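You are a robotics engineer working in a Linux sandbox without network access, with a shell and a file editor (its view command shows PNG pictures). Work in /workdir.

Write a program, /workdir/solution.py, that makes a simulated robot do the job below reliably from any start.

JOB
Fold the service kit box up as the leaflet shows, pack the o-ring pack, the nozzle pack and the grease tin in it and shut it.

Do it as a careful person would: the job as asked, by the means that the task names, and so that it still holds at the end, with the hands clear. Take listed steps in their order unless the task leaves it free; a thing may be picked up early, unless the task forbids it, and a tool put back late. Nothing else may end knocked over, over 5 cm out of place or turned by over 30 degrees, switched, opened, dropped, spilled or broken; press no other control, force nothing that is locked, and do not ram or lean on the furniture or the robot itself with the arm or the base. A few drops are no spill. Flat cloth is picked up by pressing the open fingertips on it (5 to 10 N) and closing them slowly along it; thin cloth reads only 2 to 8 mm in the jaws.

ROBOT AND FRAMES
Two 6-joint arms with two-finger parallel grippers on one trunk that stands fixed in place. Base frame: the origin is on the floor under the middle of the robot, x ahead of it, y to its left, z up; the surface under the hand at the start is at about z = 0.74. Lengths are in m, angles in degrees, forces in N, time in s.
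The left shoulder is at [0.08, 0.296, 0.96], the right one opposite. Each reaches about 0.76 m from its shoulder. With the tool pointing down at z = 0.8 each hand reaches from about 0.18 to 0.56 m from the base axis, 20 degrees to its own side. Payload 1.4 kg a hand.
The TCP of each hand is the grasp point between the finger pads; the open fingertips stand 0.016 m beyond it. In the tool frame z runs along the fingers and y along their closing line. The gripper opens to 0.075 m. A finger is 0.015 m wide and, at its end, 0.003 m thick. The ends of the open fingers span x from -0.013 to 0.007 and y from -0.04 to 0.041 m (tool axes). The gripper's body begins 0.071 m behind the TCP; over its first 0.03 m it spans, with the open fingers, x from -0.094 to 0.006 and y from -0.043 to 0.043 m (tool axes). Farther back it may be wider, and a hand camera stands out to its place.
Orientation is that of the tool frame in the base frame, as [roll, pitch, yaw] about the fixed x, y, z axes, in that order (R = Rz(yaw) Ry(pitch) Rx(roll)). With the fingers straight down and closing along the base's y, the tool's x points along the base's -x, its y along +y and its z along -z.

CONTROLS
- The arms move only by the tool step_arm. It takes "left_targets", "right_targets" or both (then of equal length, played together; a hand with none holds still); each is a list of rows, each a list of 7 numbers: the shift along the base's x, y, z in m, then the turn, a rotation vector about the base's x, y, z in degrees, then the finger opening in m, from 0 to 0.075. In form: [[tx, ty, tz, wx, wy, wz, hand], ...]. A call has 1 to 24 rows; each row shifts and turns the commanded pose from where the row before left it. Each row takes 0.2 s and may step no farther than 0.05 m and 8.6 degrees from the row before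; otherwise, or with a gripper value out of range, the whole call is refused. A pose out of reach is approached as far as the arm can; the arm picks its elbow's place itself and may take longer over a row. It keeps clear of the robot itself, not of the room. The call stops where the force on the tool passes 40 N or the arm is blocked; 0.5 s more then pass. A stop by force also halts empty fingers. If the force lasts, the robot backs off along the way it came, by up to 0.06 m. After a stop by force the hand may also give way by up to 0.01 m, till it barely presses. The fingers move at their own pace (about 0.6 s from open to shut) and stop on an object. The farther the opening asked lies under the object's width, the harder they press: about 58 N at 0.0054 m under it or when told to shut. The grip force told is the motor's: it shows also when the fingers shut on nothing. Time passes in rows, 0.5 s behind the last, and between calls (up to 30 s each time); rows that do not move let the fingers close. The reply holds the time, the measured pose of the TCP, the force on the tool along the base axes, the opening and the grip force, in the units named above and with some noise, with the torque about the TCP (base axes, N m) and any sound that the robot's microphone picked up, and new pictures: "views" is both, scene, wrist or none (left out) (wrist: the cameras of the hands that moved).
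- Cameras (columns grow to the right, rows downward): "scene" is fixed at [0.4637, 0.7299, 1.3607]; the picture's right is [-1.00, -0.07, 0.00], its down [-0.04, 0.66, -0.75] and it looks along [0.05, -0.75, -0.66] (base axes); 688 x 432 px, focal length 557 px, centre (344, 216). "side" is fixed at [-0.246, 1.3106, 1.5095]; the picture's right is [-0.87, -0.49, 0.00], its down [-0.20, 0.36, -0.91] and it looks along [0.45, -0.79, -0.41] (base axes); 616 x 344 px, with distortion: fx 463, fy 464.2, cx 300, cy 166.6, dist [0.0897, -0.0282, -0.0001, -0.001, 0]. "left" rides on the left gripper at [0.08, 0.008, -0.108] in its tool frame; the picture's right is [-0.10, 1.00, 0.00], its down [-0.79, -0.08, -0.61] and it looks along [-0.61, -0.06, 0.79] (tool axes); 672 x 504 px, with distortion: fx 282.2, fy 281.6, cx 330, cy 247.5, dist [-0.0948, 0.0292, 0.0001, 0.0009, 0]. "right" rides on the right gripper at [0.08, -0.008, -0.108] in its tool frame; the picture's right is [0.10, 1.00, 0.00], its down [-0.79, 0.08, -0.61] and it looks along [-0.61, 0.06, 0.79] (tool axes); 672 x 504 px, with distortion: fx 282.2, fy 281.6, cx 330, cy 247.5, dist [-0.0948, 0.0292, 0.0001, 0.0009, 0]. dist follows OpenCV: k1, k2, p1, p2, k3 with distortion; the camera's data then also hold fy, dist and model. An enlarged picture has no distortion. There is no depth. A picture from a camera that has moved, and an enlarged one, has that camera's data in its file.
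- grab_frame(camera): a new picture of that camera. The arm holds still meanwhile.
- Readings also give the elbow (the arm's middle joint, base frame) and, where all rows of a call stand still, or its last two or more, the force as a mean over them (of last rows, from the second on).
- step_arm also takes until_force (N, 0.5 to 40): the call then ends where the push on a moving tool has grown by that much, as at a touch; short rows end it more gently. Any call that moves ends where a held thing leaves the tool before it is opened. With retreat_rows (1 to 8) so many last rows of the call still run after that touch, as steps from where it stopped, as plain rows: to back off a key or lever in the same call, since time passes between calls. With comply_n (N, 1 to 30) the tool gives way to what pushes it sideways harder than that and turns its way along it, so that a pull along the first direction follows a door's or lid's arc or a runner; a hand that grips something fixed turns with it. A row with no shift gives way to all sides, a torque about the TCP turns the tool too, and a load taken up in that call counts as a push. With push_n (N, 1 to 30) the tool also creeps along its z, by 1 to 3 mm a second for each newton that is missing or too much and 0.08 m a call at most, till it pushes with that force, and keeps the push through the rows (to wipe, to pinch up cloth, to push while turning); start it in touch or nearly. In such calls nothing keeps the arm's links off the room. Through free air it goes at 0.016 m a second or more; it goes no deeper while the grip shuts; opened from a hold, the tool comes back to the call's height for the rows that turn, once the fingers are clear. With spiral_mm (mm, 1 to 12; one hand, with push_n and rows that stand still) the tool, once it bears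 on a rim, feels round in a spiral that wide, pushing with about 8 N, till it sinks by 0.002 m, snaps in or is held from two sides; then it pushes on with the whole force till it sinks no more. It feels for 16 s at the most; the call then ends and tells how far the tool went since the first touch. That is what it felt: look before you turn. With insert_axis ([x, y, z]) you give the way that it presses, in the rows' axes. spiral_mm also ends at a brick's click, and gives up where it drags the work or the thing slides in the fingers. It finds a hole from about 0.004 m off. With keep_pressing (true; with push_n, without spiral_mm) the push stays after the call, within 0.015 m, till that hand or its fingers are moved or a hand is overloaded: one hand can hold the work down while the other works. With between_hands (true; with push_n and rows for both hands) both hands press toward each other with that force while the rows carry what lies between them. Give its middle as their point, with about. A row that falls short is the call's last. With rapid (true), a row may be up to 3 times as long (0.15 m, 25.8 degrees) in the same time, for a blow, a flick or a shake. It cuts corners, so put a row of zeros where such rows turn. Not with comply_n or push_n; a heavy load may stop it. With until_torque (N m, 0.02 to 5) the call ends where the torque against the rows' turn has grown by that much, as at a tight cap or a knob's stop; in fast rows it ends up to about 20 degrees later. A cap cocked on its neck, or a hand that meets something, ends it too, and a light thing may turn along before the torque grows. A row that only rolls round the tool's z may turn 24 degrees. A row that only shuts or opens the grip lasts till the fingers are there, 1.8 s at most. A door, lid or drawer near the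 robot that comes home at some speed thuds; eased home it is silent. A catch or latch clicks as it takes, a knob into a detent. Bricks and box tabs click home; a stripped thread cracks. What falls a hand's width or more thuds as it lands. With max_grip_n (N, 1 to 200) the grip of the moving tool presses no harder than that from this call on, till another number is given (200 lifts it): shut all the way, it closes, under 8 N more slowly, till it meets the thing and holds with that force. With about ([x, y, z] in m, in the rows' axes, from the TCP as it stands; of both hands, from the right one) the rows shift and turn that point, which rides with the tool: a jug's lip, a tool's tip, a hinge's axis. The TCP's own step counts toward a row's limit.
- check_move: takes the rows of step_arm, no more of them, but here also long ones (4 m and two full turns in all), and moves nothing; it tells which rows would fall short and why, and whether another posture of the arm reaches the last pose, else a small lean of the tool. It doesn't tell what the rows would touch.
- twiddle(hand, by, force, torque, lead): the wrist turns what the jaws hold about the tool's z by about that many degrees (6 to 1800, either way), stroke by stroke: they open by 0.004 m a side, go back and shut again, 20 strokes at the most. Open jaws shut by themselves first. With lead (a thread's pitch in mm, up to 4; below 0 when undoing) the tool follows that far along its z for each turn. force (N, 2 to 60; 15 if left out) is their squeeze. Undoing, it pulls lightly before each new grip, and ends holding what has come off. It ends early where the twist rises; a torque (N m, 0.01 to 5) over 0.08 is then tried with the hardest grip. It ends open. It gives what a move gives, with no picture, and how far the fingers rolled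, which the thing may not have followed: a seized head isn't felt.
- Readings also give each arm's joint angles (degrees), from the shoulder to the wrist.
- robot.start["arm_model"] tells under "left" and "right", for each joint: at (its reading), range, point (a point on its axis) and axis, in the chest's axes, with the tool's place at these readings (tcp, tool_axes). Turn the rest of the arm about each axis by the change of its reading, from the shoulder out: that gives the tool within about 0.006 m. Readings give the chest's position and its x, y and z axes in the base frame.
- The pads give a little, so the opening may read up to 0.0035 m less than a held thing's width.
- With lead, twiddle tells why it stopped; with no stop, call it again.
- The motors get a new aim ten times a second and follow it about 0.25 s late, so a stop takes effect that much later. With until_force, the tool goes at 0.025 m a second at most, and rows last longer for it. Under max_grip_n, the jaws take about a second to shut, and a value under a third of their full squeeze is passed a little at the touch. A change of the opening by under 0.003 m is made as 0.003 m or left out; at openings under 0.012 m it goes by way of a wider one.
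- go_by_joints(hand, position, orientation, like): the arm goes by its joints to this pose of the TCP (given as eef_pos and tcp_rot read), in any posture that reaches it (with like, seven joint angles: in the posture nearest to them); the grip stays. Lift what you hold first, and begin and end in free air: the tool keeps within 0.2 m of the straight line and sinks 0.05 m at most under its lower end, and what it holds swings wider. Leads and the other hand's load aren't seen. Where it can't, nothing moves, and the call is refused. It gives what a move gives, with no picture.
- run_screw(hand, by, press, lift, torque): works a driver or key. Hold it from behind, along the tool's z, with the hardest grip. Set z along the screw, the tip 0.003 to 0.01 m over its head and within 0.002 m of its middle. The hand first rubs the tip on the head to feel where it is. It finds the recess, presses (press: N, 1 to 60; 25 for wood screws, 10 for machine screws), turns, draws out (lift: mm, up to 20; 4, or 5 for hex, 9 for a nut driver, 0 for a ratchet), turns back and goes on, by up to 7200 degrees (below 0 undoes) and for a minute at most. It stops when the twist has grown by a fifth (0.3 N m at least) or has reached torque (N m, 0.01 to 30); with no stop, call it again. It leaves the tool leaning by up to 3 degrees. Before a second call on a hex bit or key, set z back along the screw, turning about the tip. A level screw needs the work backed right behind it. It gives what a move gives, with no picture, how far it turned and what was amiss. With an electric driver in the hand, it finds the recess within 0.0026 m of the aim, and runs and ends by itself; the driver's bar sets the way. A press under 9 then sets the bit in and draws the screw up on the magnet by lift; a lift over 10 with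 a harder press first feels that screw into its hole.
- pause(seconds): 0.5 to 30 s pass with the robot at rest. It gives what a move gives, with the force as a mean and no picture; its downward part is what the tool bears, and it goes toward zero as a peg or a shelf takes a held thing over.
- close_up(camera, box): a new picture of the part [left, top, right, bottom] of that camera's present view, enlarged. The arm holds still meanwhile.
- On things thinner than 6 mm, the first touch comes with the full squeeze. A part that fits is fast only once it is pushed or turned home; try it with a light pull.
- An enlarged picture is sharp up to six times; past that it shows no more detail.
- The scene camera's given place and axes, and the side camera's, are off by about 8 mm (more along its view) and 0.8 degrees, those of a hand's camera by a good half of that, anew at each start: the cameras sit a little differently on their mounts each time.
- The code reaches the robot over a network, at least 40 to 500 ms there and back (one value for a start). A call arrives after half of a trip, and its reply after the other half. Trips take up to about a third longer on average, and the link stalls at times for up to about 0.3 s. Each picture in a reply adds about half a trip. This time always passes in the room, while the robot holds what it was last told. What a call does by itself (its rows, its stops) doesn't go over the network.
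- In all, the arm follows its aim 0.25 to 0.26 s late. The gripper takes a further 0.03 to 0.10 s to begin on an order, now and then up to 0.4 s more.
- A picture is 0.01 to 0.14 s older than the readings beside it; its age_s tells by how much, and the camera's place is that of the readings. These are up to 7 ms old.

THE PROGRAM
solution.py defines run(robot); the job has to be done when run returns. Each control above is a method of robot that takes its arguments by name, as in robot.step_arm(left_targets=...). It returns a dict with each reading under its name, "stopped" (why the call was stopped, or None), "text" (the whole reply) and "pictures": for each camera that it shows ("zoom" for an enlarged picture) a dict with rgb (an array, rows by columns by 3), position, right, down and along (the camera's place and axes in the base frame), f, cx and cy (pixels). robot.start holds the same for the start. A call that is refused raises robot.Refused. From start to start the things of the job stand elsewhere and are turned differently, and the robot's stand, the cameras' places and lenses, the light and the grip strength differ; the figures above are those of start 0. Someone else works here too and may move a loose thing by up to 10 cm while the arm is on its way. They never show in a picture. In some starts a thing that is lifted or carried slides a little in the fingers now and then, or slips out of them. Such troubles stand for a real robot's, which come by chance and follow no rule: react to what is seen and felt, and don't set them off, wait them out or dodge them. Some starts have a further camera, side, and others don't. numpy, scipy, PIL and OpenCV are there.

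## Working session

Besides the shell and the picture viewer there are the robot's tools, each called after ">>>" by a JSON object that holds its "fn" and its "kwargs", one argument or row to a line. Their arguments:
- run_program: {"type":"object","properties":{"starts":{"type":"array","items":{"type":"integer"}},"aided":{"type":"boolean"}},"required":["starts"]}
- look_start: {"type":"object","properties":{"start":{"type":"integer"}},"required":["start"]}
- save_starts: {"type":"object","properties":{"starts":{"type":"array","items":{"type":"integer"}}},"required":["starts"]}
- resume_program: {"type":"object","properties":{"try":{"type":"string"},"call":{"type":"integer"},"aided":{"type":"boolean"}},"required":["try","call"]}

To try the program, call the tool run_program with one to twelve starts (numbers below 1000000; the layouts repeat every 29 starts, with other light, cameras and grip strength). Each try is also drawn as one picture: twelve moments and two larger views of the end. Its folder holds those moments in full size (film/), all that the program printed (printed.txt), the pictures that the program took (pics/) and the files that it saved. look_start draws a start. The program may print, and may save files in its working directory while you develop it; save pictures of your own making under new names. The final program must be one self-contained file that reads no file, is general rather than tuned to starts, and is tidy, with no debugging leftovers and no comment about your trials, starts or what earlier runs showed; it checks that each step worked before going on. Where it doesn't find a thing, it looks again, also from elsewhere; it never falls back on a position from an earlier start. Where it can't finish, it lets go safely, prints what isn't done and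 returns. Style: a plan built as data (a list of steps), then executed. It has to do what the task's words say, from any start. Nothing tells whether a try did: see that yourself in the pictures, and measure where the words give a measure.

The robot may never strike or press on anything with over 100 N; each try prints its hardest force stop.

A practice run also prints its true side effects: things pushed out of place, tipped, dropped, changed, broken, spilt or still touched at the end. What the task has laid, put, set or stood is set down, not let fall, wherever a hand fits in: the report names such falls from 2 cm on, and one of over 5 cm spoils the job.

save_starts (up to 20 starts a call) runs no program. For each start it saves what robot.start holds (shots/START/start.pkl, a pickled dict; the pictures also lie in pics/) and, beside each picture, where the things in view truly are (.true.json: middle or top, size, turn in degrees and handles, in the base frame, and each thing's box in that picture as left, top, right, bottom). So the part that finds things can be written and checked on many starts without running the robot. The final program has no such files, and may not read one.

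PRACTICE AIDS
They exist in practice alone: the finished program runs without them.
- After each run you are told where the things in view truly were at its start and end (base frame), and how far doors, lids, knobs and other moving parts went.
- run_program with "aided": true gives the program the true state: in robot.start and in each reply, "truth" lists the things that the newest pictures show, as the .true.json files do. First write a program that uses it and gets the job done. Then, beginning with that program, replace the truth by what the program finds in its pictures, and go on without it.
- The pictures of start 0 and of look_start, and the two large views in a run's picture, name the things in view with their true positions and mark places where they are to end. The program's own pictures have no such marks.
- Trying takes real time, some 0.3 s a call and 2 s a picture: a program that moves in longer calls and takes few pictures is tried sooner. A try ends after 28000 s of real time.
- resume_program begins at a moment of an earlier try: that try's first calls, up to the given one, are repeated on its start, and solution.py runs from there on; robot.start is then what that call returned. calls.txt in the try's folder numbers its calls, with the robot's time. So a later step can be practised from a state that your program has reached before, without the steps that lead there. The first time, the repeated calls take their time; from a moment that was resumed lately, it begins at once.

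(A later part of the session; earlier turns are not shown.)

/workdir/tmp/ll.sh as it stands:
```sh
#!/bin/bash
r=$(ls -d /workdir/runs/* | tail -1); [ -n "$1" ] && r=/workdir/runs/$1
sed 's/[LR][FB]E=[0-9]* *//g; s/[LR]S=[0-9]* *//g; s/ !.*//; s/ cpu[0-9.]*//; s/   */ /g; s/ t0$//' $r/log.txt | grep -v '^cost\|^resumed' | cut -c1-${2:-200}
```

```bash
cd /workdir && cat src/kin.py src/card.py src/vision.py src/body.py
```

```text
import copy
import re
from collections import Counter, namedtuple
from contextlib import suppress
from functools import partial

import numpy as np
import cv2
from scipy.ndimage import map_coordinates
from scipy.optimize import least_squares
from scipy.spatial.transform import Rotation

HANDS = ("left", "right")
SIGN = {"left": 1, "right": -1}
OTHER = {"left": "right", "right": "left"}


def rotvec(v):
    return cv2.Rodrigues(np.asarray(v, float))[0]


def logrot(R):
    return Rotation.from_matrix(R).as_rotvec()


def rx(deg):
    return rotvec([np.radians(deg), 0, 0])


def ry(deg):
    return rotvec([0, np.radians(deg), 0])


def rz(deg):
    return rotvec([0, 0, np.radians(deg)])


def cosd(deg):
    return np.cos(np.radians(deg))


def sind(deg):
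    return np.sin(np.radians(deg))


def pose(R=None, p=(0, 0, 0)):
    T = np.eye(4)
    if R is not None:
        T[:3, :3] = R
    T[:3, 3] = p
    return T


def yaw_of(T):
    return np.degrees(np.arctan2(T[1, 0], T[0, 0]))


def inv(T):
    return pose(T[:3, :3].T, -T[:3, :3].T @ T[:3, 3])


def apply(T, p):
    return np.asarray(p, float) @ T[:3, :3].T + T[:3, 3]


def turn_about(point, axis, rad):
    R = rotvec(np.asarray(axis, float) * rad)
    return pose(R, point - R @ point)


def unit(v):
    v = np.asarray(v, float)
    return v / np.linalg.norm(v)


def difference(A, B):
    """Shift and rotation vector that lead from pose A to pose B."""
    return np.r_[B[:3, 3] - A[:3, 3], logrot(B[:3, :3] @ A[:3, :3].T)]


def shifted(T, d):
    return pose(rotvec(d[3:]) @ T[:3, :3], T[:3, 3] + d[:3])


class Chain:
    """Kinematics of one arm, from the model that the robot reports."""

    REAL = [0, 1, 3, 4, 5, 6]

    def __init__(self, start, hand):
        m = start["arm_model"][hand]
        chest = pose(np.array(start["chest axes"]).T, start["chest position"])
        self.q0 = np.radians(np.array(m["at"])[self.REAL])
        self.limits = np.radians(np.array(m["range"])[self.REAL])
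        self.points = apply(chest, np.array(m["point"])[self.REAL])
        self.axes = np.array([unit(chest[:3, :3] @ m["axis"][i]) for i in self.REAL])
        tool = Rotation.from_matrix(np.array(m["tool_axes"]).T).as_matrix()
        self.tool = chest @ pose(tool, m["tcp"])

    def frames(self, q):
        T, points, axes = np.eye(4), [], []
        for point, axis, dq in zip(self.points, self.axes, q - self.q0):
            points.append(apply(T, point))
            axes.append(T[:3, :3] @ axis)
            T = T @ turn_about(point, axis, dq)
        return T @ self.tool, np.array(points), np.array(axes)

    def fk(self, q):
        return self.frames(q)[0]

    def jacobian(self, q):
        T, points, axes = self.frames(q)
        return T, np.vstack([np.cross(axes, T[:3, 3] - points).T, axes.T])

    def ik(self, goal, q, limits=None):
        """Joint angles for a pose. At a joint's limit the tool leans rather than miss its place."""
        low, high = (self.limits if limits is None else limits).T
        weight = np.array([1, 1, 1, .03, .03, .03])
        q = np.clip(q, low, high)
        for _ in range(60):
            T, J = self.jacobian(q)
            e = difference(T, goal) * weight
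            J = J * weight[:, None]
            for _ in range(2):
                dq = np.linalg.solve(J.T @ J + 1e-6 * np.eye(6), J.T @ e)
                J = J * ~((q <= low) & (dq < 0) | (q >= high) & (dq > 0))
            if np.abs(dq).max() < 2e-5:
                break
            q = np.clip(q + dq * min(1, .3 / np.abs(dq).max()), low, high)
        return q


# ---------------------------------------------------------------- the card
# Box frame: origin on the table under the middle of the floor, x from the front wall to the
# lid, y to the left, z up. Outlines are those of the flat blank, in mm.

TABLE = 0.74
CARD = 0.003


def mirrored(points):
    return [(x, -y) for x, y in points[::-1]]


def both_halves(points):
    return points + mirrored(points)


def card_panels():
    """name: (parent, a point of the hinge, hinge axis, outline clockwise from above)."""
    panels = {
        "floor": (None, None, None, both_halves([(-69.1, 86.5), (69.1, 86.5)])),
        "front wall": ("floor", (-69.1, 0), (0, 1), both_halves([(-114.8, 87.9), (-69.1, 87.9)])),
        "wall top": ("front wall", (-114, 0), (0, 1), both_halves([(-120.9, 83.9), (-114, 83.9)])),
        "inner wall": ("wall top", (-120.9, 0), (0, 1), both_halves(
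            [(-163.8, 31.3), (-166.8, 32.8), (-166.8, 63.7), (-163.8, 65.2), (-163.8, 80.9), (-120.9, 83.9)])),
        "back wall": ("floor", (69.1, 0), (0, -1), both_halves([(69.1, 86.7), (114.9, 86.7)])),
        "lid": ("back wall", (114, 0), (0, -1), both_halves([(114, 83), (243.6, 83)])),
        "tuck": ("lid", (242.6, 0), (0, -1), both_halves([(242.6, 77.9), (280.4, 65.8)])),
    }
    for hand, s in zip(HANDS, (1, -1)):
        for name, parent, point, axis, outline in (
                ("side", "floor", (0, 86.5), (s, 0), [(-66.3, 86.5), (-66.3, 131.8), (66.3, 131.8), (66.3, 86.5)]),
                ("front ear", hand + " side", (-65.7, 110), (0, 1),
                 [(-65.7, 89.8), (-124.3, 89.8), (-124.3, 119.7), (-104.1, 129.8), (-65.7, 129.8)]),
                ("back ear", hand + " side", (65.7, 110), (0, -1),
                 [(65.7, 129.8), (98.7, 129.9), (119.1, 119.8), (119.1, 89.8), (65.7, 89.8)]),
                ("wing", "lid", (178, 82), (s, 0),
                 [(121, 82), (122.4, 89.8), (129.8, 99.9), (144.2, 110.4), (161.7, 119.4), (222.5, 119.4), (237, 82)])):
            panels[f"{hand} {name}"] = (parent, (point[0], s * point[1]), axis, outline if s > 0 else mirrored(outline))
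    return panels


PANELS = card_panels()
HINGES = [name for name in PANELS if name != "floor"]
SLOT = [(-60, 29.4), (-60, 65.2), (-64.5, 65.2), (-64.5, 29.4)]


def hinge_line(name):
    _, point, axis, _ = PANELS[name]
    return np.array([point[0] / 1000, point[1] / 1000, CARD / 2]), np.array([axis[0], axis[1], 0.])


class Box:
    """Where the card lies and how far each of its creases is bent (degrees)."""

    def __init__(self, T, angles=None):
        self.T = T
        self.angles = dict.fromkeys(HINGES, 0.) | (angles or {})

    def bent(self, angles, still="floor"):
        """The card with other angles, one panel staying where it is."""
        box = Box(self.T, self.angles | angles)
        if still != "floor":
            box.T = self.frames()[still] @ inv(box.frames()[still]) @ box.T
        return box

    def frames(self):
        """For each panel, the pose that takes points of the flat blank to the base frame."""
        F = {"floor": self.T}
        for name in HINGES:
            F[name] = F[PANELS[name][0]] @ turn_about(*hinge_line(name), np.radians(self.angles[name]))
        return F

    def at(self, x, y, z, panel="floor"):
        """A point given in mm on the flat blank, carried along by a panel."""
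        return apply(self.T if panel == "floor" else self.frames()[panel], np.array([x, y, z]) / 1000)


# ---------------------------------------------------------------- seeing the card

def whiteness(rgb):
    """High on the card's faces; low on its brown cuts, on the table and on what is dark."""
    c = rgb.astype(np.float32) / 255
    return cv2.GaussianBlur(np.maximum(c.min(2) - .5 * np.maximum(c[..., 0] - c[..., 2], 0) + .06, 0), (0, 0), .6)


class View:
    """A picture with its camera."""

    def __init__(self, picture, T=None):
        self.rgb = picture["rgb"]
        self.f = np.array([picture["f"], picture.get("fy", picture["f"])])
        self.c = np.array([picture["cx"], picture["cy"]])
        self.dist = np.array(picture.get("dist", np.zeros(5)), float)
        axes = np.array([picture["right"], picture["down"], picture["along"]]).T
        self.told = pose(Rotation.from_matrix(axes).as_matrix(), picture["position"])
        self.T = self.told if T is None else T
        self.size = np.array(self.rgb.shape[1::-1])
        self.white = whiteness(self.rgb)
        self.hidden = np.zeros(self.rgb.shape[:2], np.uint8)

    def project(self, points, T=None):
        """Pixels of points; those behind the camera land far outside the picture."""
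        p = apply(inv(self.T if T is None else T), points)
        x = p[..., :2] / np.maximum(p[..., 2:], 1e-3)
        r2 = np.minimum((x ** 2).sum(-1, keepdims=True), 3)
        k1, k2, p1, p2, _ = self.dist
        skew = 2 * x[..., :1] * x[..., 1:] * [p1, p2] + (r2 + 2 * x ** 2) * [p2, p1]
        return (x * (1 + k1 * r2 + k2 * r2 ** 2) + skew) * self.f + self.c - .5

    def rays(self, pixels):
        K = np.array([[self.f[0], 0, self.c[0] - .5], [0, self.f[1], self.c[1] - .5], [0, 0, 1]])
        x = cv2.undistortPointsIter(np.asarray(pixels, float).reshape(-1, 1, 2), K, self.dist, None, None,
                                    (cv2.TERM_CRITERIA_COUNT, 20, 0))[:, 0]
        return np.c_[x, np.ones(len(x))] @ self.T[:3, :3].T

    def on_level(self, pixels, z):
        d = self.rays(pixels)
        return self.T[:3, 3] + d * ((z - self.T[2, 3]) / np.minimum(d[:, 2:], -1e-3))

    def sample(self, image, pixels):
        p = np.asarray(pixels, np.float32)
        return map_coordinates(image, [p[..., 1], p[..., 0]], order=1, mode="nearest")

    def from_above(self, image, xs, ys, z):
        """An image of this view laid on a level grid; what is out of sight is not a number."""
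        u = self.project(np.stack(np.broadcast_arrays(xs[:, None], ys[None, :], z), -1)).astype(np.float32)
        return cv2.remap(image, u[..., 0], u[..., 1], cv2.INTER_LINEAR, borderValue=np.nan)

    def shows(self, pixels, margin=2):
        inside = ((pixels >= margin) & (pixels < self.size - 1 - margin)).all(-1)
        u = np.clip(np.round(pixels), 0, self.size - 1).astype(int)
        return inside & (self.hidden[u[..., 1], u[..., 0]] == 0)


# ---------------------------------------------------------------- the shape of the arms

def block(x, y, z):
    return np.array(np.meshgrid(x, y, z)).reshape(3, -1).T / 1000


def ball(centre, radius):
    d = np.array([v for v in block(*[(-1, 0, 1)] * 3) if v.any()])
    return centre + radius * d / np.linalg.norm(d, axis=1, keepdims=True)


FINGER_SECTIONS = [(16, -4.3, 2.2), (0, -15, 4.5), (-15, -29, 8), (-31, -48, 15), (-50, -80, 22)]


def hand_parts(opening):
    """Convex pieces of a hand in its tool frame, each as its corners."""
    parts = [block((-94, 7), (-50, 50), (-71, -101)), block((-75, -13), (-31, 31), (-101, -190)),
             block((-14, 90), (-16, 16), (-112, -128)), block((76, 108), (-24, 24), (-108, -138))]
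    for s in (1, -1):
        y = s * opening * 500
        sections = [block((x, 7), (y, y + s * thick), z) for z, x, thick in FINGER_SECTIONS]
        parts += [np.vstack(pair) for pair in zip(sections, sections[1:])]
        parts.append(block((-94, 8), (y - s * 3, y + s * 23), (-50, -71)))
    return parts


def beside_hand(way, points):
    """The least distance of points from a hand that comes along its fingers to a waypoint."""
    x, y, z = apply(inv(way.T), points).T * 1000
    levels, flares, thicks = np.array([*FINGER_SECTIONS, (-60, -94, 23)])[::-1].T
    wide = np.maximum(way.opening * 500 + np.interp(z, levels, thicks), 50 * (z < -65))
    gaps = np.max([np.interp(z, levels, flares) - x, x - np.where(z < -100, 108, 8), np.abs(y) - wide], 0)
    return gaps[z < 15].min(initial=100) / 1000


def arm_parts(arm):
    """Convex pieces of a whole arm in the base frame."""
    _, P, A = arm.chain.frames(arm.q + arm.offsets)
    P = apply(arm.base, P)
    motor = 1.5 * P[4] - .5 * P[5]
    links = [(P[1], .05, P[2], .055), (P[2], .055, P[3], .045), (P[3], .048, motor, .046), (P[4], .042, P[5], .036)]
    return [apply(arm.T, part) for part in hand_parts(arm.opening)] + [
        np.vstack([ball(a, r), ball(b, t)]) for a, r, b, t in links]


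def silhouette(view, parts, margin):
    """Mask of the pixels that convex pieces cover."""
    mask = np.zeros(view.rgb.shape[:2], np.uint8)
    for part in parts:
        a, b = np.triu_indices(len(part), 1)
        if apply(inv(view.T), part)[:, 2].min() < .05:
            part = np.vstack([part[a] + t * (part[b] - part[a]) for t in np.linspace(0, 1, 9)])
        p = apply(inv(view.T), part)
        ahead = (p[:, 2] > .01) & (np.hypot(p[:, 0], p[:, 1]) < 2.5 * p[:, 2])
        if ahead.sum() > 2:
            cv2.fillConvexPoly(mask, cv2.convexHull(view.project(part[ahead]).round().astype(np.int32)), 1)
    return cv2.dilate(mask, np.ones((2 * margin + 1,) * 2, np.uint8))
```

```bash
cd /workdir && cat src/motion.py src/find.py
```

```text
# ---------------------------------------------------------------- moving the arms

DOWN = np.diag([-1., 1., -1.])
TIP = np.array([0, 0, .016])
UP = np.array([0, 0, 1.])
OPEN = 0.075


def leaning(roll=0, pitch=0, yaw=0):
    """Tool axes: fingers down, then pointing to the left by roll and ahead by pitch."""
    return rx(roll) @ ry(-pitch) @ rz(yaw) @ DOWN


def tool_at(R, tips):
    return pose(R, tips - R @ TIP)


def read_pose(reply, hand):
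    R = Rotation.from_euler("xyz", reply[hand + "_tcp_rot"], degrees=True).as_matrix()
    return pose(R, reply[hand + "_eef_pos"])


def row_for(d, opening):
    return np.r_[d[:3], np.degrees(d[3:]), np.clip(opening, 0, OPEN)].tolist()


class Trouble(Exception):
    """A step cannot go on as planned."""


class Arm:
    """One arm: its readings, their calibration, and the lead that its soft joints need."""

    FRICTION = np.radians([.43, .45, 1., 1.05, 1.1, .95])
    FRICTION_PER_LOAD = np.radians([0, .16, 0, 0, 0, 0])
    SAG = np.radians([0, -.25, -.15, 0, 0, 0])
    STIFFNESS = np.array([80., 80, 80, 10, 10, 10])
    MOST_LEAD = np.radians(9)
    BACKLASH = np.radians([.13, .1, .04, .06, .07, .08])

    def __init__(self, start, hand):
        self.hand = hand
        self.chain = Chain(start, hand)
        self.side = np.zeros(6)
        self.push = np.zeros(3)
        self.aim = read_pose(start, hand)
        self.aim_known = False
        self.grip = start[hand + "_opening"]
        self.read(start)
        self.told_mount = inv(self.aim) @ View(start["pictures"][hand]).told
        self.mount = self.told_mount
        self.offsets = np.zeros(6)
        self.base = np.eye(4)
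        self.flange = np.eye(4)
        self.shoulder = self.chain.points[0]

    def read(self, reply):
        self.q = self.chain.ik(read_pose(reply, self.hand), np.radians(reply[self.hand + "_joint angles"])[Chain.REAL])
        self.opening = reply[self.hand + "_opening"]
        self.force = np.array(reply[self.hand + "_contact_force"])

    def true_pose(self, q, side=0):
        return self.base @ self.chain.fk(q + self.offsets - side * self.BACKLASH) @ self.flange

    @property
    def T(self):
        return self.true_pose(self.q, self.side)

    @property
    def camera(self):
        return self.T @ self.mount

    def joints_for(self, T, q, lean=25):
        """Joint readings for a true pose, which the tool may miss by this lean."""
        goal = inv(self.base) @ T @ inv(self.flange)
        margins = np.radians([4, 4, 4, np.interp(np.degrees(q[2]), (35, 60), (8, 4)), 4, 4])
        q = self.chain.ik(goal, q + self.offsets, self.chain.limits + self.offsets[:, None] + np.outer(margins, [1, -1]))
        d = difference(self.chain.fk(q), goal)
        if np.linalg.norm(d[:3]) > .003 or np.degrees(np.linalg.norm(d[3:])) > lean:
            raise Trouble(f"the {self.hand} hand does not reach {T[:3, 3].round(3)}")
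        return q - self.offsets

    def reaches(self, *poses):
        try:
            for T in poses:
                self.joints_for(T, self.chain.ik(tool_at(DOWN, (.35, T[1, 3], .85)), self.chain.q0), .5)
        except Trouble:
            return False
        return True

    def stiffness(self, shift):
        """The force that the soft joints give for a shift of the tool."""
        J = self.chain.jacobian(self.q)[1][:3]
        return np.linalg.solve(J / self.STIFFNESS @ J.T, shift)

    def shoulder_load(self, q):
        T, P, A = self.chain.frames(q)
        masses = zip((1, .9, .6, .6), ((P[1] + P[2]) / 2, (P[2] + P[3]) / 2, (P[4] + P[5]) / 2, apply(T, [-.044, 0, -.1])))
        return abs(sum(np.cross(p - P[1], [0, 0, -9.8 * m]) @ A[1] for m, p in masses))

    def lead(self, q, side):
        return side * (self.FRICTION + self.FRICTION_PER_LOAD * self.shoulder_load(q)) + self.SAG

    def aims_along(self, ways):
        """The commanded poses that make the tool follow these waypoints, and the last sides."""
        q, side, aims = self.q, self.side.copy(), []
        turned = q - side * self.BACKLASH
        for way in ways:
            q = self.joints_for(way.T, q)
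            step = q - turned
            moving = np.abs(step) > np.radians(.06)
            side = np.where(step * side > 0, side, np.where(moving, np.sign(step), side))
            turned = np.where(step * side > 0, q, turned)
            extra = self.chain.jacobian(q)[1][:3].T @ way.push / self.STIFFNESS
            extra /= max(np.abs(extra).max() / self.MOST_LEAD, 1)
            side = np.where(~moving & (np.abs(extra) > np.radians(.15)), np.sign(extra), side)
            aims.append(self.chain.fk(q + side * self.BACKLASH + self.lead(q, side) + extra))
        return aims, side

    def steps_along(self, ways, speed):
        steps = [Way(self.T, self.grip, self.push)]
        for way in ways:
            steps += steps[-1].steps_to(way, speed)
        return steps[1:]

    def rows_along(self, steps):
        """The rows of step_arm for these steps, and the sides that they leave the joints on.

        The fingers answer sooner than the arm, so they get their orders a row later.
        """
        aims, side = self.aims_along(steps)
        rows, last = [], self.aim
        for aim, opening in zip(aims + aims[-1:], [self.grip] + [way.opening for way in steps]):
            d = difference(last, aim)
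            n = int(max(np.linalg.norm(d[:3]) / .048, np.degrees(np.linalg.norm(d[3:])) / 8.4)) + 1
            rows += [row_for(d / n, opening)] * n
            last = aim
        return rows, side


class Way:
    """A waypoint: true pose of the tool, finger opening, and the push that it is to give."""

    def __init__(self, T, opening=None, push=(0, 0, 0)):
        self.T, self.opening, self.push = T, opening, np.array(push, float)

    def moved(self, shift, push=(0, 0, 0)):
        return Way(pose(self.T[:3, :3], self.T[:3, 3] + shift), self.opening, push)

    def steps_to(self, other, speed):
        """Waypoints a row apart up to the other, the fingertips going straight."""
        tip = pose(None, TIP)
        d = difference(self.T @ tip, other.T @ tip)
        turn = np.linalg.norm(d[3:])
        opening = self.opening if other.opening is None else other.opening
        n = int(max(max(np.linalg.norm(d[:3]), .1 * turn) / (speed * .2), turn / .11,
                    np.linalg.norm(other.push - self.push) / 4)) + 1
        return [Way(shifted(self.T @ tip, d * t) @ inv(tip), self.opening + t * (opening - self.opening),
                    self.push + t * (other.push - self.push)) for t in np.arange(1, n + 1) / n]


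class Rig:
    """Both arms and the calls to the robot."""

    def __init__(self, robot):
        self.robot = robot
        self.reply = robot.start
        self.arms = {hand: Arm(robot.start, hand) for hand in HANDS}
        self.clicks = 0

    @property
    def troubles(self):
        return Trouble, self.robot.Refused

    def take(self, reply):
        self.reply = reply
        self.clicks += reply["text"].count("click")
        for arm in self.arms.values():
            arm.read(reply)
            if reply["stopped"] or f"{arm.hand} hand out of reach" in reply["text"]:
                arm.aim, arm.side, arm.push, arm.aim_known = read_pose(reply, arm.hand), np.zeros(6), np.zeros(3), False

    def play(self, rows, **options):
        """Give hands their rows, equally many each. Tells how many were played till the end or a stop."""
        played = 0
        while played < min(map(len, rows.values())):
            parts = {hand + "_targets": part[played:played + 24] for hand, part in rows.items()}
            reply = self.robot.step_arm(**parts, **options)
            last = re.search(r"(?:stopped in|arm can:) row (\d+)", reply["text"])
            count = int(last.group(1)) if last else 24
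            for hand, part in rows.items():
                arm = self.arms[hand]
                for row in part[played:played + count]:
                    arm.aim, arm.grip = shifted(arm.aim, np.r_[row[:3], np.radians(row[3:6])]), row[6]
            played += count
            self.take(reply)
            if any(float(short) > .005 for short in re.findall(r"short by ([\d.]+) m", reply["text"])):
                raise Trouble("a hand fell short of its way")
            if reply["stopped"]:
                break
        return played

    def move(self, paths, speed=.1, **options):
        """Take hands through lists of waypoints, together.

        Card that slides out from between open fingers ends a call too; the move then goes on.
        """
        pressing = {hand: [Way(arm.T, arm.grip, arm.push)] for hand, arm in self.arms.items()
                    if hand not in paths and arm.push.any()}
        paths = {hand: self.arms[hand].steps_along(ways, speed) for hand, ways in paths.items()}
        while True:
            plans = {hand: self.arms[hand].rows_along(ways) for hand, ways in paths.items()}
            count = max(len(rows) for rows, _ in plans.values())
            count += count > 4
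            played = self.play({hand: rows + [[0] * 6 + rows[-1][6:]] * (count - len(rows))
                                for hand, (rows, _) in plans.items()}, **options)
            stopped = self.reply["stopped"]
            if not stopped:
                for hand, (_, sides) in plans.items():
                    self.arms[hand].side, self.arms[hand].push = sides, paths[hand][-1].push
            if not stopped or "until_force" in options:
                return
            if "left the tool" not in stopped or all(self.arms[hand].grip == 0 for hand in paths):
                raise Trouble(stopped)
            if pressing:
                self.move(pressing)
            paths = {hand: ways[min(played, len(ways)) - 1:] for hand, ways in paths.items()}

    def go(self, hand, *ways, speed=.1, **options):
        self.move({hand: ways}, speed, **options)

    def reach(self, hand, *ways, speed=.1, within=.0012):
        """Go through free air and correct what the joints' friction leaves at the end."""
        self.go(hand, *ways, speed=speed)
        for _ in range(4):
            if np.linalg.norm(apply(self.arms[hand].T, TIP) - apply(ways[-1].T, TIP)) < within:
                break
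            self.go(hand, ways[-1])

    def follow(self, hand, ways, speed=.04, within=.0015, most=(6, 6, 10)):
        """Go through waypoints against a load, pushing harder where the tool falls behind. Tells the last miss."""
        arm, more = self.arms[hand], np.zeros(3)
        for way in ways:
            for _ in range(3):
                self.go(hand, Way(way.T, way.opening, way.push + more), speed=speed)
                error = apply(way.T, TIP) - apply(arm.T, TIP)
                more = np.clip(more + .7 * arm.stiffness(error), np.negative(most), most)
                if np.linalg.norm(error) < within:
                    break
        return np.linalg.norm(error)

    def reset(self, hand, T):
        """Command a pose outright, so that the aim is known again."""
        arm = self.arms[hand]
        aim = arm.chain.fk(arm.joints_for(T, arm.q))
        reply = self.robot.go_by_joints(
            hand=hand, position=aim[:3, 3].tolist(), like=self.reply[hand + "_joint angles"],
            orientation=Rotation.from_matrix(aim[:3, :3]).as_euler("xyz", degrees=True).tolist())
        arm.aim, arm.side, arm.push, arm.aim_known = aim, np.zeros(6), np.zeros(3), True
        self.take(reply)

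    def ease(self):
        """Bring the aims back to where the hands are, so that they push no more."""
        rows = {}
        for hand, arm in self.arms.items():
            rows[hand] = [row_for(difference(arm.aim, arm.chain.fk(arm.q + arm.SAG)) / 6, arm.grip)] * 6
            arm.side, arm.push = np.zeros(6), np.zeros(3)
        self.play(rows)

    def back_off(self, hand):
        """Let go of the card and draw back along the fingers."""
        arm = self.arms[hand]
        self.grip(hand, min(arm.opening + .012 * (arm.opening > .001), OPEN), max_grip_n=200)
        self.play({hand: [row_for(np.r_[-.035 * arm.T[:3, 2] + .012 * UP, 0, 0, 0] / 4, arm.grip)] * 4})

    def grip(self, hand, opening, **options):
        self.play({hand: [row_for(np.zeros(6), opening)] * 2}, **options)
        if "force" in (self.reply["stopped"] or ""):
            raise Trouble(self.reply["stopped"])


# ---------------------------------------------------------------- looking

BOARD = block((-150, 145), (-450, 450), (780, 830))
PARK = {hand: tool_at(leaning(-16 * s, 10), np.array([.28, .24 * s, .955])) for hand, s in SIGN.items()}
TABLE_TOP = block(np.arange(340, 640, 15), np.arange(-400, 250, 15), TABLE * 1000)
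CAMERAS = ("scene", *HANDS)


def ramp(x, zero, one):
    return np.clip((x - zero) / (one - zero), 0, 1)


# Colours are judged by the logarithms of red, green and blue over those of the table.

def dark_blue(r, g, b):
    return ramp(b - 1.15 * r, .55, .75)


def yellow(r, g, b):
    return ramp(g - b, .1, .45)


def red(r, g, b):
    return ramp(r - g, .15, .45)


class Thing:
    """A thing to pack: its size, its colour, its place in the box, and where it was last seen."""

    def __init__(self, name, size, colour, berth):
        self.name, self.size, self.colour, self.berth = name, np.divide(size, 1000), colour, berth
        self.round = size[0] == size[1]
        self.T = None
        self.aside = np.zeros(3)
        self.packed = False

    def outside(self, points):
        """How far points, given in the thing's own frame, lie outside its outline."""
        if self.round:
            return np.linalg.norm(points[..., :2], axis=-1) - self.size[0] / 2
        return (np.abs(points[..., :2]) - self.size[:2] / 2).max(-1)

    def corners(self, margin=0):
        x, y, z = self.size * 1000
        return apply(self.T, block((-x / 2 - margin, x / 2 + margin), (-y / 2 - margin, y / 2 + margin), (0, z)))

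    def find(self, views, centre, reach):
        """Look for the thing within reach of a point, standing at its level. Tells whether it is there."""
        tints = []
        for view in views:
            letter = int(.003 * view.f[0] / np.linalg.norm(centre - view.T[:3, 3])) * 2 + 1
            tint = cv2.morphologyEx(self.colour(*view.tints).astype(np.float32), cv2.MORPH_CLOSE, np.ones((letter, letter)))
            tints.append(np.where(view.hidden, np.nan, tint))
        yaws = np.arange(0, 1 if self.round else 180, 10)
        for cell in (.003, .001):
            n, m = int(reach / cell), int(.06 / cell)
            grid = np.arange(-n - m, n + m + 1) * cell
            maps = np.array([np.minimum(*[view.from_above(tint, centre[0] + grid, centre[1] + grid, centre[2] + z)
                                          for z in (0, self.size[2])]) for view, tint in zip(views, tints)])
            seen = np.nansum(maps, 0) / np.maximum(np.isfinite(maps).sum(0), 1)
            around = np.stack(np.broadcast_arrays(grid[n:-n, None], grid[None, n:-n], 0), -1)
            matches = []
            for yaw in yaws:
                d = self.outside(around @ rz(yaw)) / cell
                inside = np.clip(.5 - d, 0, 1)
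                ring = np.clip(.5 + .008 / cell - d, 0, 1) - inside
                matches.append(cv2.filter2D(seen, -1, inside / inside.sum() - 1.6 * ring / ring.sum())[m:-m, m:-m])
            a, i, j = np.unravel_index(np.argmax(matches), np.shape(matches))
            centre, reach, yaw = centre + np.array([i - n, j - n, 0]) * cell, .006, yaws[a]
            yaws = yaws if self.round else yaw + np.arange(-9, 10, 1.5)
        self.match = np.max(matches)
        if self.match > .42:
            self.T = pose(rz(yaw), centre)
        return self.match > .42


class Eyes:
    """The scene camera and the hands' cameras, with what their given poses are off by."""

    def __init__(self, rig):
        self.rig = rig
        self.whole = {camera: View(rig.robot.start["pictures"][camera]) for camera in CAMERAS}
        self.corrections = dict.fromkeys(CAMERAS, np.eye(4))
        self.table = {}

    def given_pose(self, camera):
        return self.rig.arms[camera].camera if camera in HANDS else self.whole[camera].told

    def pose_of(self, camera):
        """The corrections of a hand's camera hold for its parking pose."""
        away = camera in HANDS and np.linalg.norm(difference(self.rig.arms[camera].T, PARK[camera])) > .04
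        return self.given_pose(camera) if away else self.corrections[camera] @ self.given_pose(camera)

    def take(self, camera, points=None):
        """A new picture, enlarged to these points, with the robot masked."""
        if points is None:
            picture = self.rig.robot.grab_frame(camera=camera)["pictures"][camera]
        else:
            whole = self.whole[camera]
            u = np.clip(whole.project(points, self.pose_of(camera)), 0, whole.size)
            half = whole.size / 2 * np.clip((np.ptp(u, axis=0) / whole.size).max(), 1 / 6, 1)
            middle = np.clip((u.min(0) + u.max(0)) / 2, half, whole.size - half)
            part = np.r_[middle - half, middle + half].round().astype(int).tolist()
            picture = self.rig.robot.close_up(camera=camera, box=part)["pictures"]["zoom"]
        view = View(picture)
        if camera in HANDS:
            arm = self.rig.arms[camera]
            arm.q = arm.chain.ik(view.told @ inv(arm.told_mount), arm.q)
        view.T = self.pose_of(camera)
        parts = [BOARD, *[part for arm in self.rig.arms.values() for part in arm_parts(arm)]]
        view.hidden = silhouette(view, parts, int(view.f[0] * (.025 if camera in HANDS else .012)))
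        view.tints = self.tints(camera, view)
        return view

    def tints(self, camera, view):
        light = np.log(cv2.GaussianBlur(view.rgb.astype(np.float32), (0, 0), .8) + 8)
        u = view.project(TABLE_TOP)
        x, y = u[view.shows(u)].astype(int).T
        brown = light[y, x][light[y, x, 0] - light[y, x, 2] > .4]
        if len(brown) > 30 or camera not in self.table:
            self.table[camera] = np.median(brown if len(brown) else light.reshape(-1, 3), 0)
        return np.moveaxis(light - self.table[camera], -1, 0)

    def aligned(self, camera, box, slack):
        """A new picture with its camera fitted to the flat blank, or None if it shows too little of that."""
        view = self.take(camera, None if camera in HANDS else extent(box, slack + .02))
        given, turn = view.T, .06 if camera in HANDS else .015
        for tilt in ((0, 0), (1, 0), (-1, 0), (0, 1), (0, -1)):
            view.T = shifted(given, turn * np.r_[0, 0, 0, tilt, 0])
            if slack > .02:
                view.T = box.T @ inv(search_card([view], box, slack, 12).T) @ view.T
            fit_card([view], box, np.zeros(6), {}, [[.015] * 3 + [turn] * 3], [.016, .012, .008, .005, .003, .002, .0012])
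            hits = agreement([view], box)
            if share(hits) > .75 and hits.sum() > 70:
                return view

    def register(self, box):
        """Make all cameras agree on the flat blank, the hands being parked."""
        for camera in CAMERAS:
            view = self.aligned(camera, box, .05)
            if view:
                self.corrections[camera] = view.T @ inv(self.given_pose(camera))


def outline_points(box):
    frames = np.array([*map(box.frames().get, PANELS)])[EDGE_PANEL]
    return np.einsum("nij,nj->ni", frames[:, :3, :3], EDGE_POINT) + frames[:, :3, 3]


def extent(box, margin):
    """Points that bound the card, with a margin round it."""
    return (outline_points(box)[:, None] + block((-1000, 1000), (-1000, 1000), (0, 1000)) * margin).reshape(-1, 3)


def follow_card(views, box, before, creases):
    """The card as the views show it, with the edge points that they bear out.

    box is what is expected, before the angles that were last seen, and creases the ranges of
    those that were worked on since, from the floor outward.
    """
    place, cameras = [.01, .01, 0, 0, 0, .05], [[.0006] * 3 + [.002] * 3] * len(views)
    starts = [view.T for view in views]
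    steady, loose = ~edges_carried_by(creases), dict.fromkeys(HINGES, 3)

    def fit(box, bends, radii, among=True):
        for view, T in zip(views, starts):
            view.T = T
        box = fit_card(views, box, place, bends, cameras, radii, among)
        box.hits = agreement(views, box, among)
        return box

    def scanned(box, branch, alone):
        for k, crease in enumerate(branch):
            later = branch[k + 1:] if alone and crease != "wall top" else []
            low, high = creases[crease]
            box = scan_crease(views, box, crease, np.arange(low, high + 1, 3), ~edges_carried_by(later))
        return box

    def best(boxes):
        """The first is what is expected; another has to be clearly better."""
        return max(boxes, key=lambda box: 2 * box.hits.sum() - len(box.hits) + 30 * (box is boxes[0]))

    def refined(box):
        return fit(box, loose | dict.fromkeys(creases, 8), [.004, .003, .002, .0015])

    def shapes(box, branch):
        """The card as it is expected, as it was, and as it may have sprung back."""
        return box, box.bent({name: before[name] for name in branch}), box.bent({name: .62 * box.angles[name] for name in branch})

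    def unfolded(box):
        for root in dict.fromkeys(carried_by(crease)[-1] for crease in creases):
            branch = [crease for crease in creases if root in carried_by(crease)]
            box = best([box, *[refined(scanned(shape, branch, k < 2)) for k, shape in enumerate(shapes(box, branch))]])
        return refined(box)

    found = []
    for reach, turn in ((0, 0), (.03, 8), (.06, 16), (.14, 40), (.22, 100)):
        for shape in shapes(box, creases)[:3 if reach and creases else 1]:
            placed = fit(search_card(views, shape, reach, turn, steady) if reach else shape, loose, [.008, .005, .003, .002], steady)
            if share(placed.hits) > .3 or not found:
                found.append(unfolded(refined(placed.bent({crease: shape.angles[crease] for crease in creases}))))
            if share(best(found).hits) > .7:
                return best(found)
    return max(found, key=lambda box: 3 * box.hits.sum() - len(box.hits))
```

```bash
cd /workdir && cat src/track.py; cat tmp/lc.sh tmp/ex.sh; ls runs | tail -30
```

```text
# ---------------------------------------------------------------- fitting the card to pictures

def card_edges(spacing=3.):
    """Points along the panels' edges: panel, panel beyond its crease (or -1), crease, place on
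    the flat blank, direction and outward normal."""
    names = list(PANELS)
    outlines = [(name, PANELS[name][3]) for name in HINGES] + [("floor", SLOT), ("floor", mirrored(SLOT))]
    found = []
    for name, outline in outlines:
        creases = [other for other in HINGES if other == name or PANELS[other][0] == name]
        for a, b in zip(np.array(outline, float), np.roll(outline, -1, 0)):
            length = np.linalg.norm(b - a)
            along = (b - a) / length
            on = [c for c in creases if abs(along @ PANELS[c][2]) > .99 and
                  abs((a - PANELS[c][1]) @ [along[1], -along[0]]) < 1.6]
            beyond = names.index(PANELS[name][0] if on[0] == name else on[0]) if on else -1
            for s in np.linspace(1.5, length - 1.5, int(length / spacing) + 1) if length > 5 else ():
                found.append((names.index(name), beyond, HINGES.index(on[0]) if on else 0,
                              *(a + s * along) / 1000, *along, -along[1], along[0]))
    found = np.array(found)
    return *found[:, :3].T.astype(int), *[np.c_[found[:, k:k + 2], np.zeros(len(found))] for k in (3, 5, 7)]


def carried_by(name):
    return [] if name == "floor" else [name] + carried_by(PANELS[name][0])


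def half_planes(outline):
    hull = cv2.convexHull(np.float32(outline) / 1000, clockwise=False)[:, 0].astype(float)
    d = np.roll(hull, -1, 0) - hull
    normals = np.c_[d[:, 1], -d[:, 0]] / np.linalg.norm(d, axis=1, keepdims=True)
    return normals, (normals * hull).sum(1)


EDGE_PANEL, EDGE_BEYOND, EDGE_CREASE, EDGE_POINT, EDGE_ALONG, EDGE_OUT = card_edges()
CARRIED = np.array([[hinge in carried_by(name) for hinge in HINGES] for name in PANELS])
HULLS = [half_planes(PANELS[name][3]) for name in PANELS]


def in_line(frames, eye, points, own):
    """Which points have a panel other than their own before them, and which behind them."""
    before, behind = np.zeros((2, len(points)), bool)
    distance = np.linalg.norm(points - eye, axis=1)
    for k, (F, (normals, bounds)) in enumerate(zip(frames, HULLS)):
        e, p = apply(inv(F), eye), apply(inv(F), points)
        for level in (0, CARD):
            t = (level - e[2]) / np.where(np.abs(p[:, 2] - e[2]) < 1e-9, 1e-9, p[:, 2] - e[2])
            hit = (t > 0) & (own != k) & ((e[:2] + t[:, None] * (p[:, :2] - e[:2])) @ normals.T < bounds + .0003).all(1)
            before |= hit & ((1 - t) * distance > .002)
            behind |= hit & ((t - 1) * distance > .005)
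    return before, behind


def visible_edges(view, box, among=True):
    """Edge points where the camera sees white card end: index, place, pixel, outward normal there.

    These are cut edges whose dark face shows, and cuts and folds that stand against the room,
    but not the shaded feet of the walls.
    """
    frames = np.array([F for F in map(box.frames().get, PANELS)])
    eye = view.T[:3, 3]
    inner = np.array([apply(inv(F), eye)[2] > CARD / 2 for F in frames])
    folded = np.array([box.angles[name] > 40 for name in HINGES])
    k = np.flatnonzero(among & ((EDGE_BEYOND < 0) | folded[EDGE_CREASE] & ~inner[EDGE_PANEL] & inner[EDGE_BEYOND]))
    panel = EDGE_PANEL[k]
    P, along, out = (np.einsum("nij,nj->ni", frames[panel, :3, :3], v) for v in (
        EDGE_POINT[k] + np.outer(inner[panel], [0, 0, CARD]), EDGE_ALONG[k], EDGE_OUT[k]))
    P += frames[panel, :3, 3]
    u = view.project(P)
    t = view.project(P + 1e-4 * along) - u
    n = np.c_[-t[:, 1], t[:, 0]] / (np.linalg.norm(t, axis=1, keepdims=True) + 1e-12)
    across = ((view.project(P + 1e-4 * out) - u) * n).sum(1)
    n *= np.sign(across)[:, None]
    depth = np.maximum((P - eye) @ view.T[:3, 2], 1e-3)
    slant = np.abs(across) * 1e4 * depth / view.f[0]
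    dark = (EDGE_BEYOND[k] < 0) & (((eye - P) * out).sum(1) * CARD * view.f[0] / depth ** 2 > .8)
    before, behind = in_line(frames, eye, P, panel)
    shaded = (EDGE_BEYOND[k] == 0) & (frames[panel, 2, 2] < .6)
    good = view.shows(u) & (depth > .03) & (slant > .12) & ~before & ~shaded & (dark | ~behind)
    return k[good], P[good], u[good], n[good]


def find_edges(view, u, n, radius):
    """Where white card ends along each normal: offset in pixels and strength."""
    s = np.arange(-radius - 1, radius + 1.01, .5)
    line = u[:, None] + n[:, None] * s[None, :, None]
    white = view.sample(view.white, line)
    fall = (white[:, :-2] - white[:, 2:]) / (white[:, :-2] + .25) * view.shows(line[:, 1:-1], 0)
    s = s[1:-1]
    j = np.clip((np.minimum(fall, .2 + .2 * fall) * np.exp(-(s / radius) ** 2)).argmax(1), 1, len(s) - 2)
    rows = np.arange(len(j))
    drop = white[:, :-2] - white[:, 2:]
    for _ in range(2):
        j = np.clip(j + np.sign(drop[rows, j + 1] - drop[rows, j - 1]).astype(int) *
                    (np.maximum(drop[rows, j + 1], drop[rows, j - 1]) > drop[rows, j]), 1, len(s) - 2)
    a, b, c = drop[rows, j - 1], drop[rows, j], drop[rows, j + 1]
    return s[j] + .25 * np.clip((a - c) / np.minimum(a - 2 * b + c, -1e-6), -2, 2), fall[rows, j]


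def twisted(T, d, centre):
    R = rotvec(d[3:])
    return pose(R, centre + d[:3] - R @ centre) @ T


def fit_card(views, box, place, bends, cameras, radii, among=True):
    """Fit the card, and the cameras, to the edges in the views.

    place, bends and cameras are the spreads of the box's pose, of its creases and of each
    camera's pose; radii are the search widths of the rounds, in metres.
    """
    centre = box.T[:3, 3].copy()
    spread = np.r_[place, np.radians([bends.get(name, 0) for name in HINGES]), np.ravel(cameras)] + 1e-7
    x = np.zeros(len(spread))
    first, starts = box, [view.T for view in views]
    for radius in radii:
        found = []
        for view in views:
            k, P, u, n = visible_edges(view, box, among)
            reach = float(np.clip(radius * view.f[0] / np.linalg.norm(centre - view.T[:3, 3]), 1.5, 45))
            offset, strength = find_edges(view, u, n, reach)
            local = np.einsum("nij,nj->ni", np.array([inv(F) for F in map(box.frames().get, PANELS)])[EDGE_PANEL[k]],
                              np.c_[P, np.ones(len(P))])
            good = strength > .06
            found.append((EDGE_PANEL[k][good], local[good], (u + n * offset[:, None])[good], n[good], reach))
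        for _ in range(3):
            frames = box.frames()
            stack = np.array([frames[name] for name in PANELS])
            pivots = np.array([apply(frames[name], hinge_line(name)[0]) for name in HINGES])
            axes = np.array([frames[name][:3, :3] @ hinge_line(name)[1] for name in HINGES])
            H, g = np.diag(spread ** -2.), x / spread ** 2
            for i, (view, (panel, local, target, n, reach)) in enumerate(zip(views, found)):
                P = np.einsum("nij,nj->ni", stack[panel], local)[:, :3]
                u = view.project(P)
                r = ((u - target) * n).sum(1)
                G = np.stack([((view.project(P + e) - u) * n).sum(1) / 1e-5 for e in np.eye(3) * 1e-5], 1)
                J = np.zeros((len(P), len(x)))
                J[:, :6] = np.c_[G, np.cross(P - centre, G)]
                J[:, 6:20] = np.einsum("nhi,ni->nh", np.cross(axes, P[:, None] - pivots), G) * CARRIED[panel]
                J[:, 20 + 6 * i:26 + 6 * i] = -J[:, :6]
                scale = max(.5, reach / 4)
                w = 1 / (1 + (r / scale) ** 2) ** 2 / (2.5 * scale) ** 2
                H += J.T @ (J * w[:, None])
                g += J.T @ (w * r)
            x -= np.linalg.solve(H, g)
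            box = Box(twisted(first.T, x[:6], centre),
                      {name: first.angles[name] + np.degrees(x[6 + j]) for j, name in enumerate(HINGES)})
            for i, view in enumerate(views):
                view.T = twisted(starts[i], x[20 + 6 * i:26 + 6 * i], centre)
    box.spread = np.sqrt(np.diag(np.linalg.inv(H)))
    return box


def agreement(views, box, among=True, within=.0015):
    """For each edge point in sight, whether the picture has an edge there."""
    found = []
    for view in views:
        _, _, u, n = visible_edges(view, box, among)
        reach = max(within * view.f[0] / np.linalg.norm(box.T[:3, 3] - view.T[:3, 3]), 1)
        offset, strength = find_edges(view, u, n, 1.5 * reach)
        found.append((strength > .06) & (np.abs(offset) < reach))
    return np.concatenate(found)


def share(hits):
    return hits.sum() / (len(hits) + 4)


def edges_carried_by(creases):
    """Which edge points move with any of these creases."""
    return CARRIED[:, [HINGES.index(name) for name in creases]].any(1)[EDGE_PANEL]


def scan_crease(views, box, crease, angles, among=True):
    """The card with a crease at that of the angles which the pictures bear out best."""
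    among = edges_carried_by([crease]) & among

    def score(angle):
        hits = agreement(views, box.bent({crease: angle}), among, .0025)
        return 2 * hits.sum() - len(hits) - .05 * abs(angle - box.angles[crease])

    return box.bent({crease: max(angles, key=score)})


def search_card(views, box, reach, turn, among=True, cell=.004):
    """The card, shifted by up to reach and turned by up to turn to where its outline stands out best."""
    n, m = int(reach / cell), int(.32 / cell)
    turns = np.arange(-turn, turn + .1, 2)
    grid = np.arange(-n - m, n + m + 1) * cell
    centre = box.T[:3, 3]
    total = np.zeros((len(turns), 2 * n + 1, 2 * n + 1), np.float32)
    for view in views:
        whole = copy.copy(view)
        whole.shows = lambda pixels: np.ones(len(pixels), bool)
        _, P, u, normal = (v[::4] for v in visible_edges(whole, box, among))
        light = np.where(view.hidden, np.nan, np.log(view.white + .1)).astype(np.float32)
        step = normal * .005 * view.f[0] / np.linalg.norm(P - view.T[:3, 3], axis=1, keepdims=True)
        levels = np.round((P[:, 2] - TABLE - CARD) / .015) * .015 + TABLE + CARD
        for z in np.unique(levels):
            image = view.from_above(light, centre[0] + grid, centre[1] + grid, z)
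            here = (levels == z) & (np.abs(u - view.c) < 1.6 * view.f).all(1)
            if here.any():
                pairs = np.stack([view.on_level(u[here] + s * step[here], z) - centre for s in (-1, 1)], 1)
                for sheet, angle in zip(total, turns):
                    for (i, j), (k, l) in np.clip(np.round((pairs @ rz(angle).T)[..., :2] / cell).astype(int) + m, 0, 2 * m):
                        fall = image[i:i + 2 * n + 1, j:j + 2 * n + 1] - image[k:k + 2 * n + 1, l:l + 2 * n + 1]
                        sheet += np.where(np.isnan(fall), 0, np.clip(fall, -.4, .4) - .1)
    a, i, j = np.unravel_index(total.argmax(), total.shape)
    return Box(twisted(box.T, np.array([(i - n) * cell, (j - n) * cell, 0, 0, 0, np.radians(turns[a])]), centre), box.angles)


# ---------------------------------------------------------------- calibration

TIP_MARK = np.array([.0065, .0012, .012])


def tip_marks(opening):
    return np.array([TIP_MARK * [1, s, 1] + [0, s * opening / 2, 0] for s in (1, -1)])


def fingertips_in(view, mount, opening):
    """Pixels of the two fingertips in an enlarged picture of the hand's own camera."""
    red = cv2.GaussianBlur(view.rgb[..., 0].astype(np.float32), (0, 0), 1)
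    rows, columns = np.indices(red.shape)
    found = []
    for mark in tip_marks(opening):
        u = view.project(mark, mount)
        mm = view.f[0] * .001 / np.linalg.norm(mark - mount[:3, 3])
        near = np.hypot(columns - u[0], rows - u[1]) < 18 * mm
        dark = np.percentile(red[near], 4)
        light = np.percentile(red[near & (red > dark + 40)], 25) if (red[near] > dark + 40).any() else dark
        count, labels, stats, _ = cv2.connectedComponentsWithStats((near & (red < (dark + light) / 2)).astype(np.uint8))
        if count < 2:
            return None
        y, x = np.nonzero(labels == 1 + stats[1:, cv2.CC_STAT_AREA].argmax())
        end = y < y.min() + 2.5 * mm
        if np.ptp(x[end]) > 7 * mm or np.hypot(x[end].mean() - u[0], y.min() - u[1]) > 15 * mm:
            return None
        found.append([x[end].mean(), y[end].mean()])
    return np.array(found)


def calibrate(arms, looks, tips, places):
    """Fit each arm's joint offsets, base and camera mount to its views of the blank.

    looks: per hand, (joints, sides, number of the blank's place, camera pose in the box frame);
    tips: per hand, (view, opening, pixels). Gives the blank's places and the misfit of each look.
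    """
    spread = np.r_[np.radians([1.5] * 6), [.006] * 3, np.radians([.8] * 3), [.004] * 3, np.radians([.4] * 3),
                   [.001] * 3, np.radians([.2] * 3)]
    shoulder = {hand: arm.chain.points[1] for hand, arm in arms.items()}
    first = 3 * len(places)

    def misfits(x):
        moved = [twisted(T, np.array([dx, dy, 0, 0, 0, turn]) * .05, T[:3, 3])
                 for T, (dx, dy, turn) in zip(places, x[:first].reshape(-1, 3) * [1, 1, 4])]
        seen, pixels = [], []
        for (hand, arm), p in zip(arms.items(), x[first:].reshape(len(arms), -1) * spread):
            arm.offsets = p[:6]
            arm.base = twisted(np.eye(4), p[6:12], shoulder[hand])
            arm.mount = arm.told_mount @ shifted(np.eye(4), p[12:18])
            arm.flange = shifted(np.eye(4), p[18:])
            for q, side, place, camera in looks[hand]:
                d = difference(arm.true_pose(q, side), moved[place] @ camera @ inv(arm.mount))
                seen.append(d / np.repeat([.0005, .002], 3) / max(np.linalg.norm(camera[:3, 3]) / .25, 1) ** 2)
            for view, opening, found in tips[hand]:
                pixels.append((view.project(tip_marks(opening), arm.mount) - found).ravel() / (view.f[0] * .001))
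        return moved, np.array(seen), np.ravel(pixels)

    def residuals(x, soft):
        _, seen, pixels = misfits(x)
        return np.r_[(seen / (1 + (seen / soft) ** 2) ** .25).ravel(), pixels, x]

    x = np.zeros(first + len(arms) * len(spread))
    for soft in (30, 3):
        x = least_squares(residuals, x, x_scale="jac", max_nfev=6, args=(soft,)).x
    moved, seen, _ = misfits(x)
    return moved, np.linalg.norm(seen[:, :3], axis=1) * .0005
#!/bin/bash
/workdir/tmp/ll.sh "$1" "${2:-200}" | sed 's/\. / /g; s/\.\]/]/g; s/\[ /[/g; s/-0\([] ]\)/0\1/g'
#!/bin/bash
# unusual events of runs: ex.sh 068
for d in /workdir/runs/$1_start*; do echo "== ${d##*/}"; python3 - $d <<'PY'
import sys,re
step=None;n=0;out=[]
def flush():
    if out or n>1+need and not step.startswith('[2]'): print(' ',step[:34],f'x{n}',' | '.join(out)[:int(400)])
need=0
for l in open(sys.argv[1]+'/log.txt'):
    if l.startswith('['):
        if step: flush()
        step=l.split(' call')[0];n=0;out=[];need=0
    elif l.startswith('  look'):
        n+=1
        if re.match(r'  look\d+x',l): out.append(l.split()[0]+' '+l.split()[3])
    elif l.startswith('  >'):
        need+=1
        if not l.startswith(('  > bring','  > make','  > clear')): out.append(l.strip()[:22])
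    elif l.startswith('  call'):
        if 'click' in l and len(l)<50: continue
        out.append(re.sub(r"out of reach, approached as far as the arm can: row \d+|the commanded pose is now.*|\(1 is at the shoulder\)|['\[\]]|stopped in ",'',l.strip())[:105])
    elif l.startswith(('Trouble','FAILED')): out.append('T:'+l.strip().split(': ')[-1][:40])
flush()
PY
done
087_start13
088_start1
088_start10
088_start13
088_start14
088_start15
088_start16
088_start17
088_start18
088_start3
088_start4
088_start6
088_start9
089_start17
090_start13
091_start17
092_start13
093_start13
094_start0
094_start11
094_start12
094_start19
094_start2
094_start33
094_start42
094_start45
094_start46
094_start5
094_start7
094_start8
```

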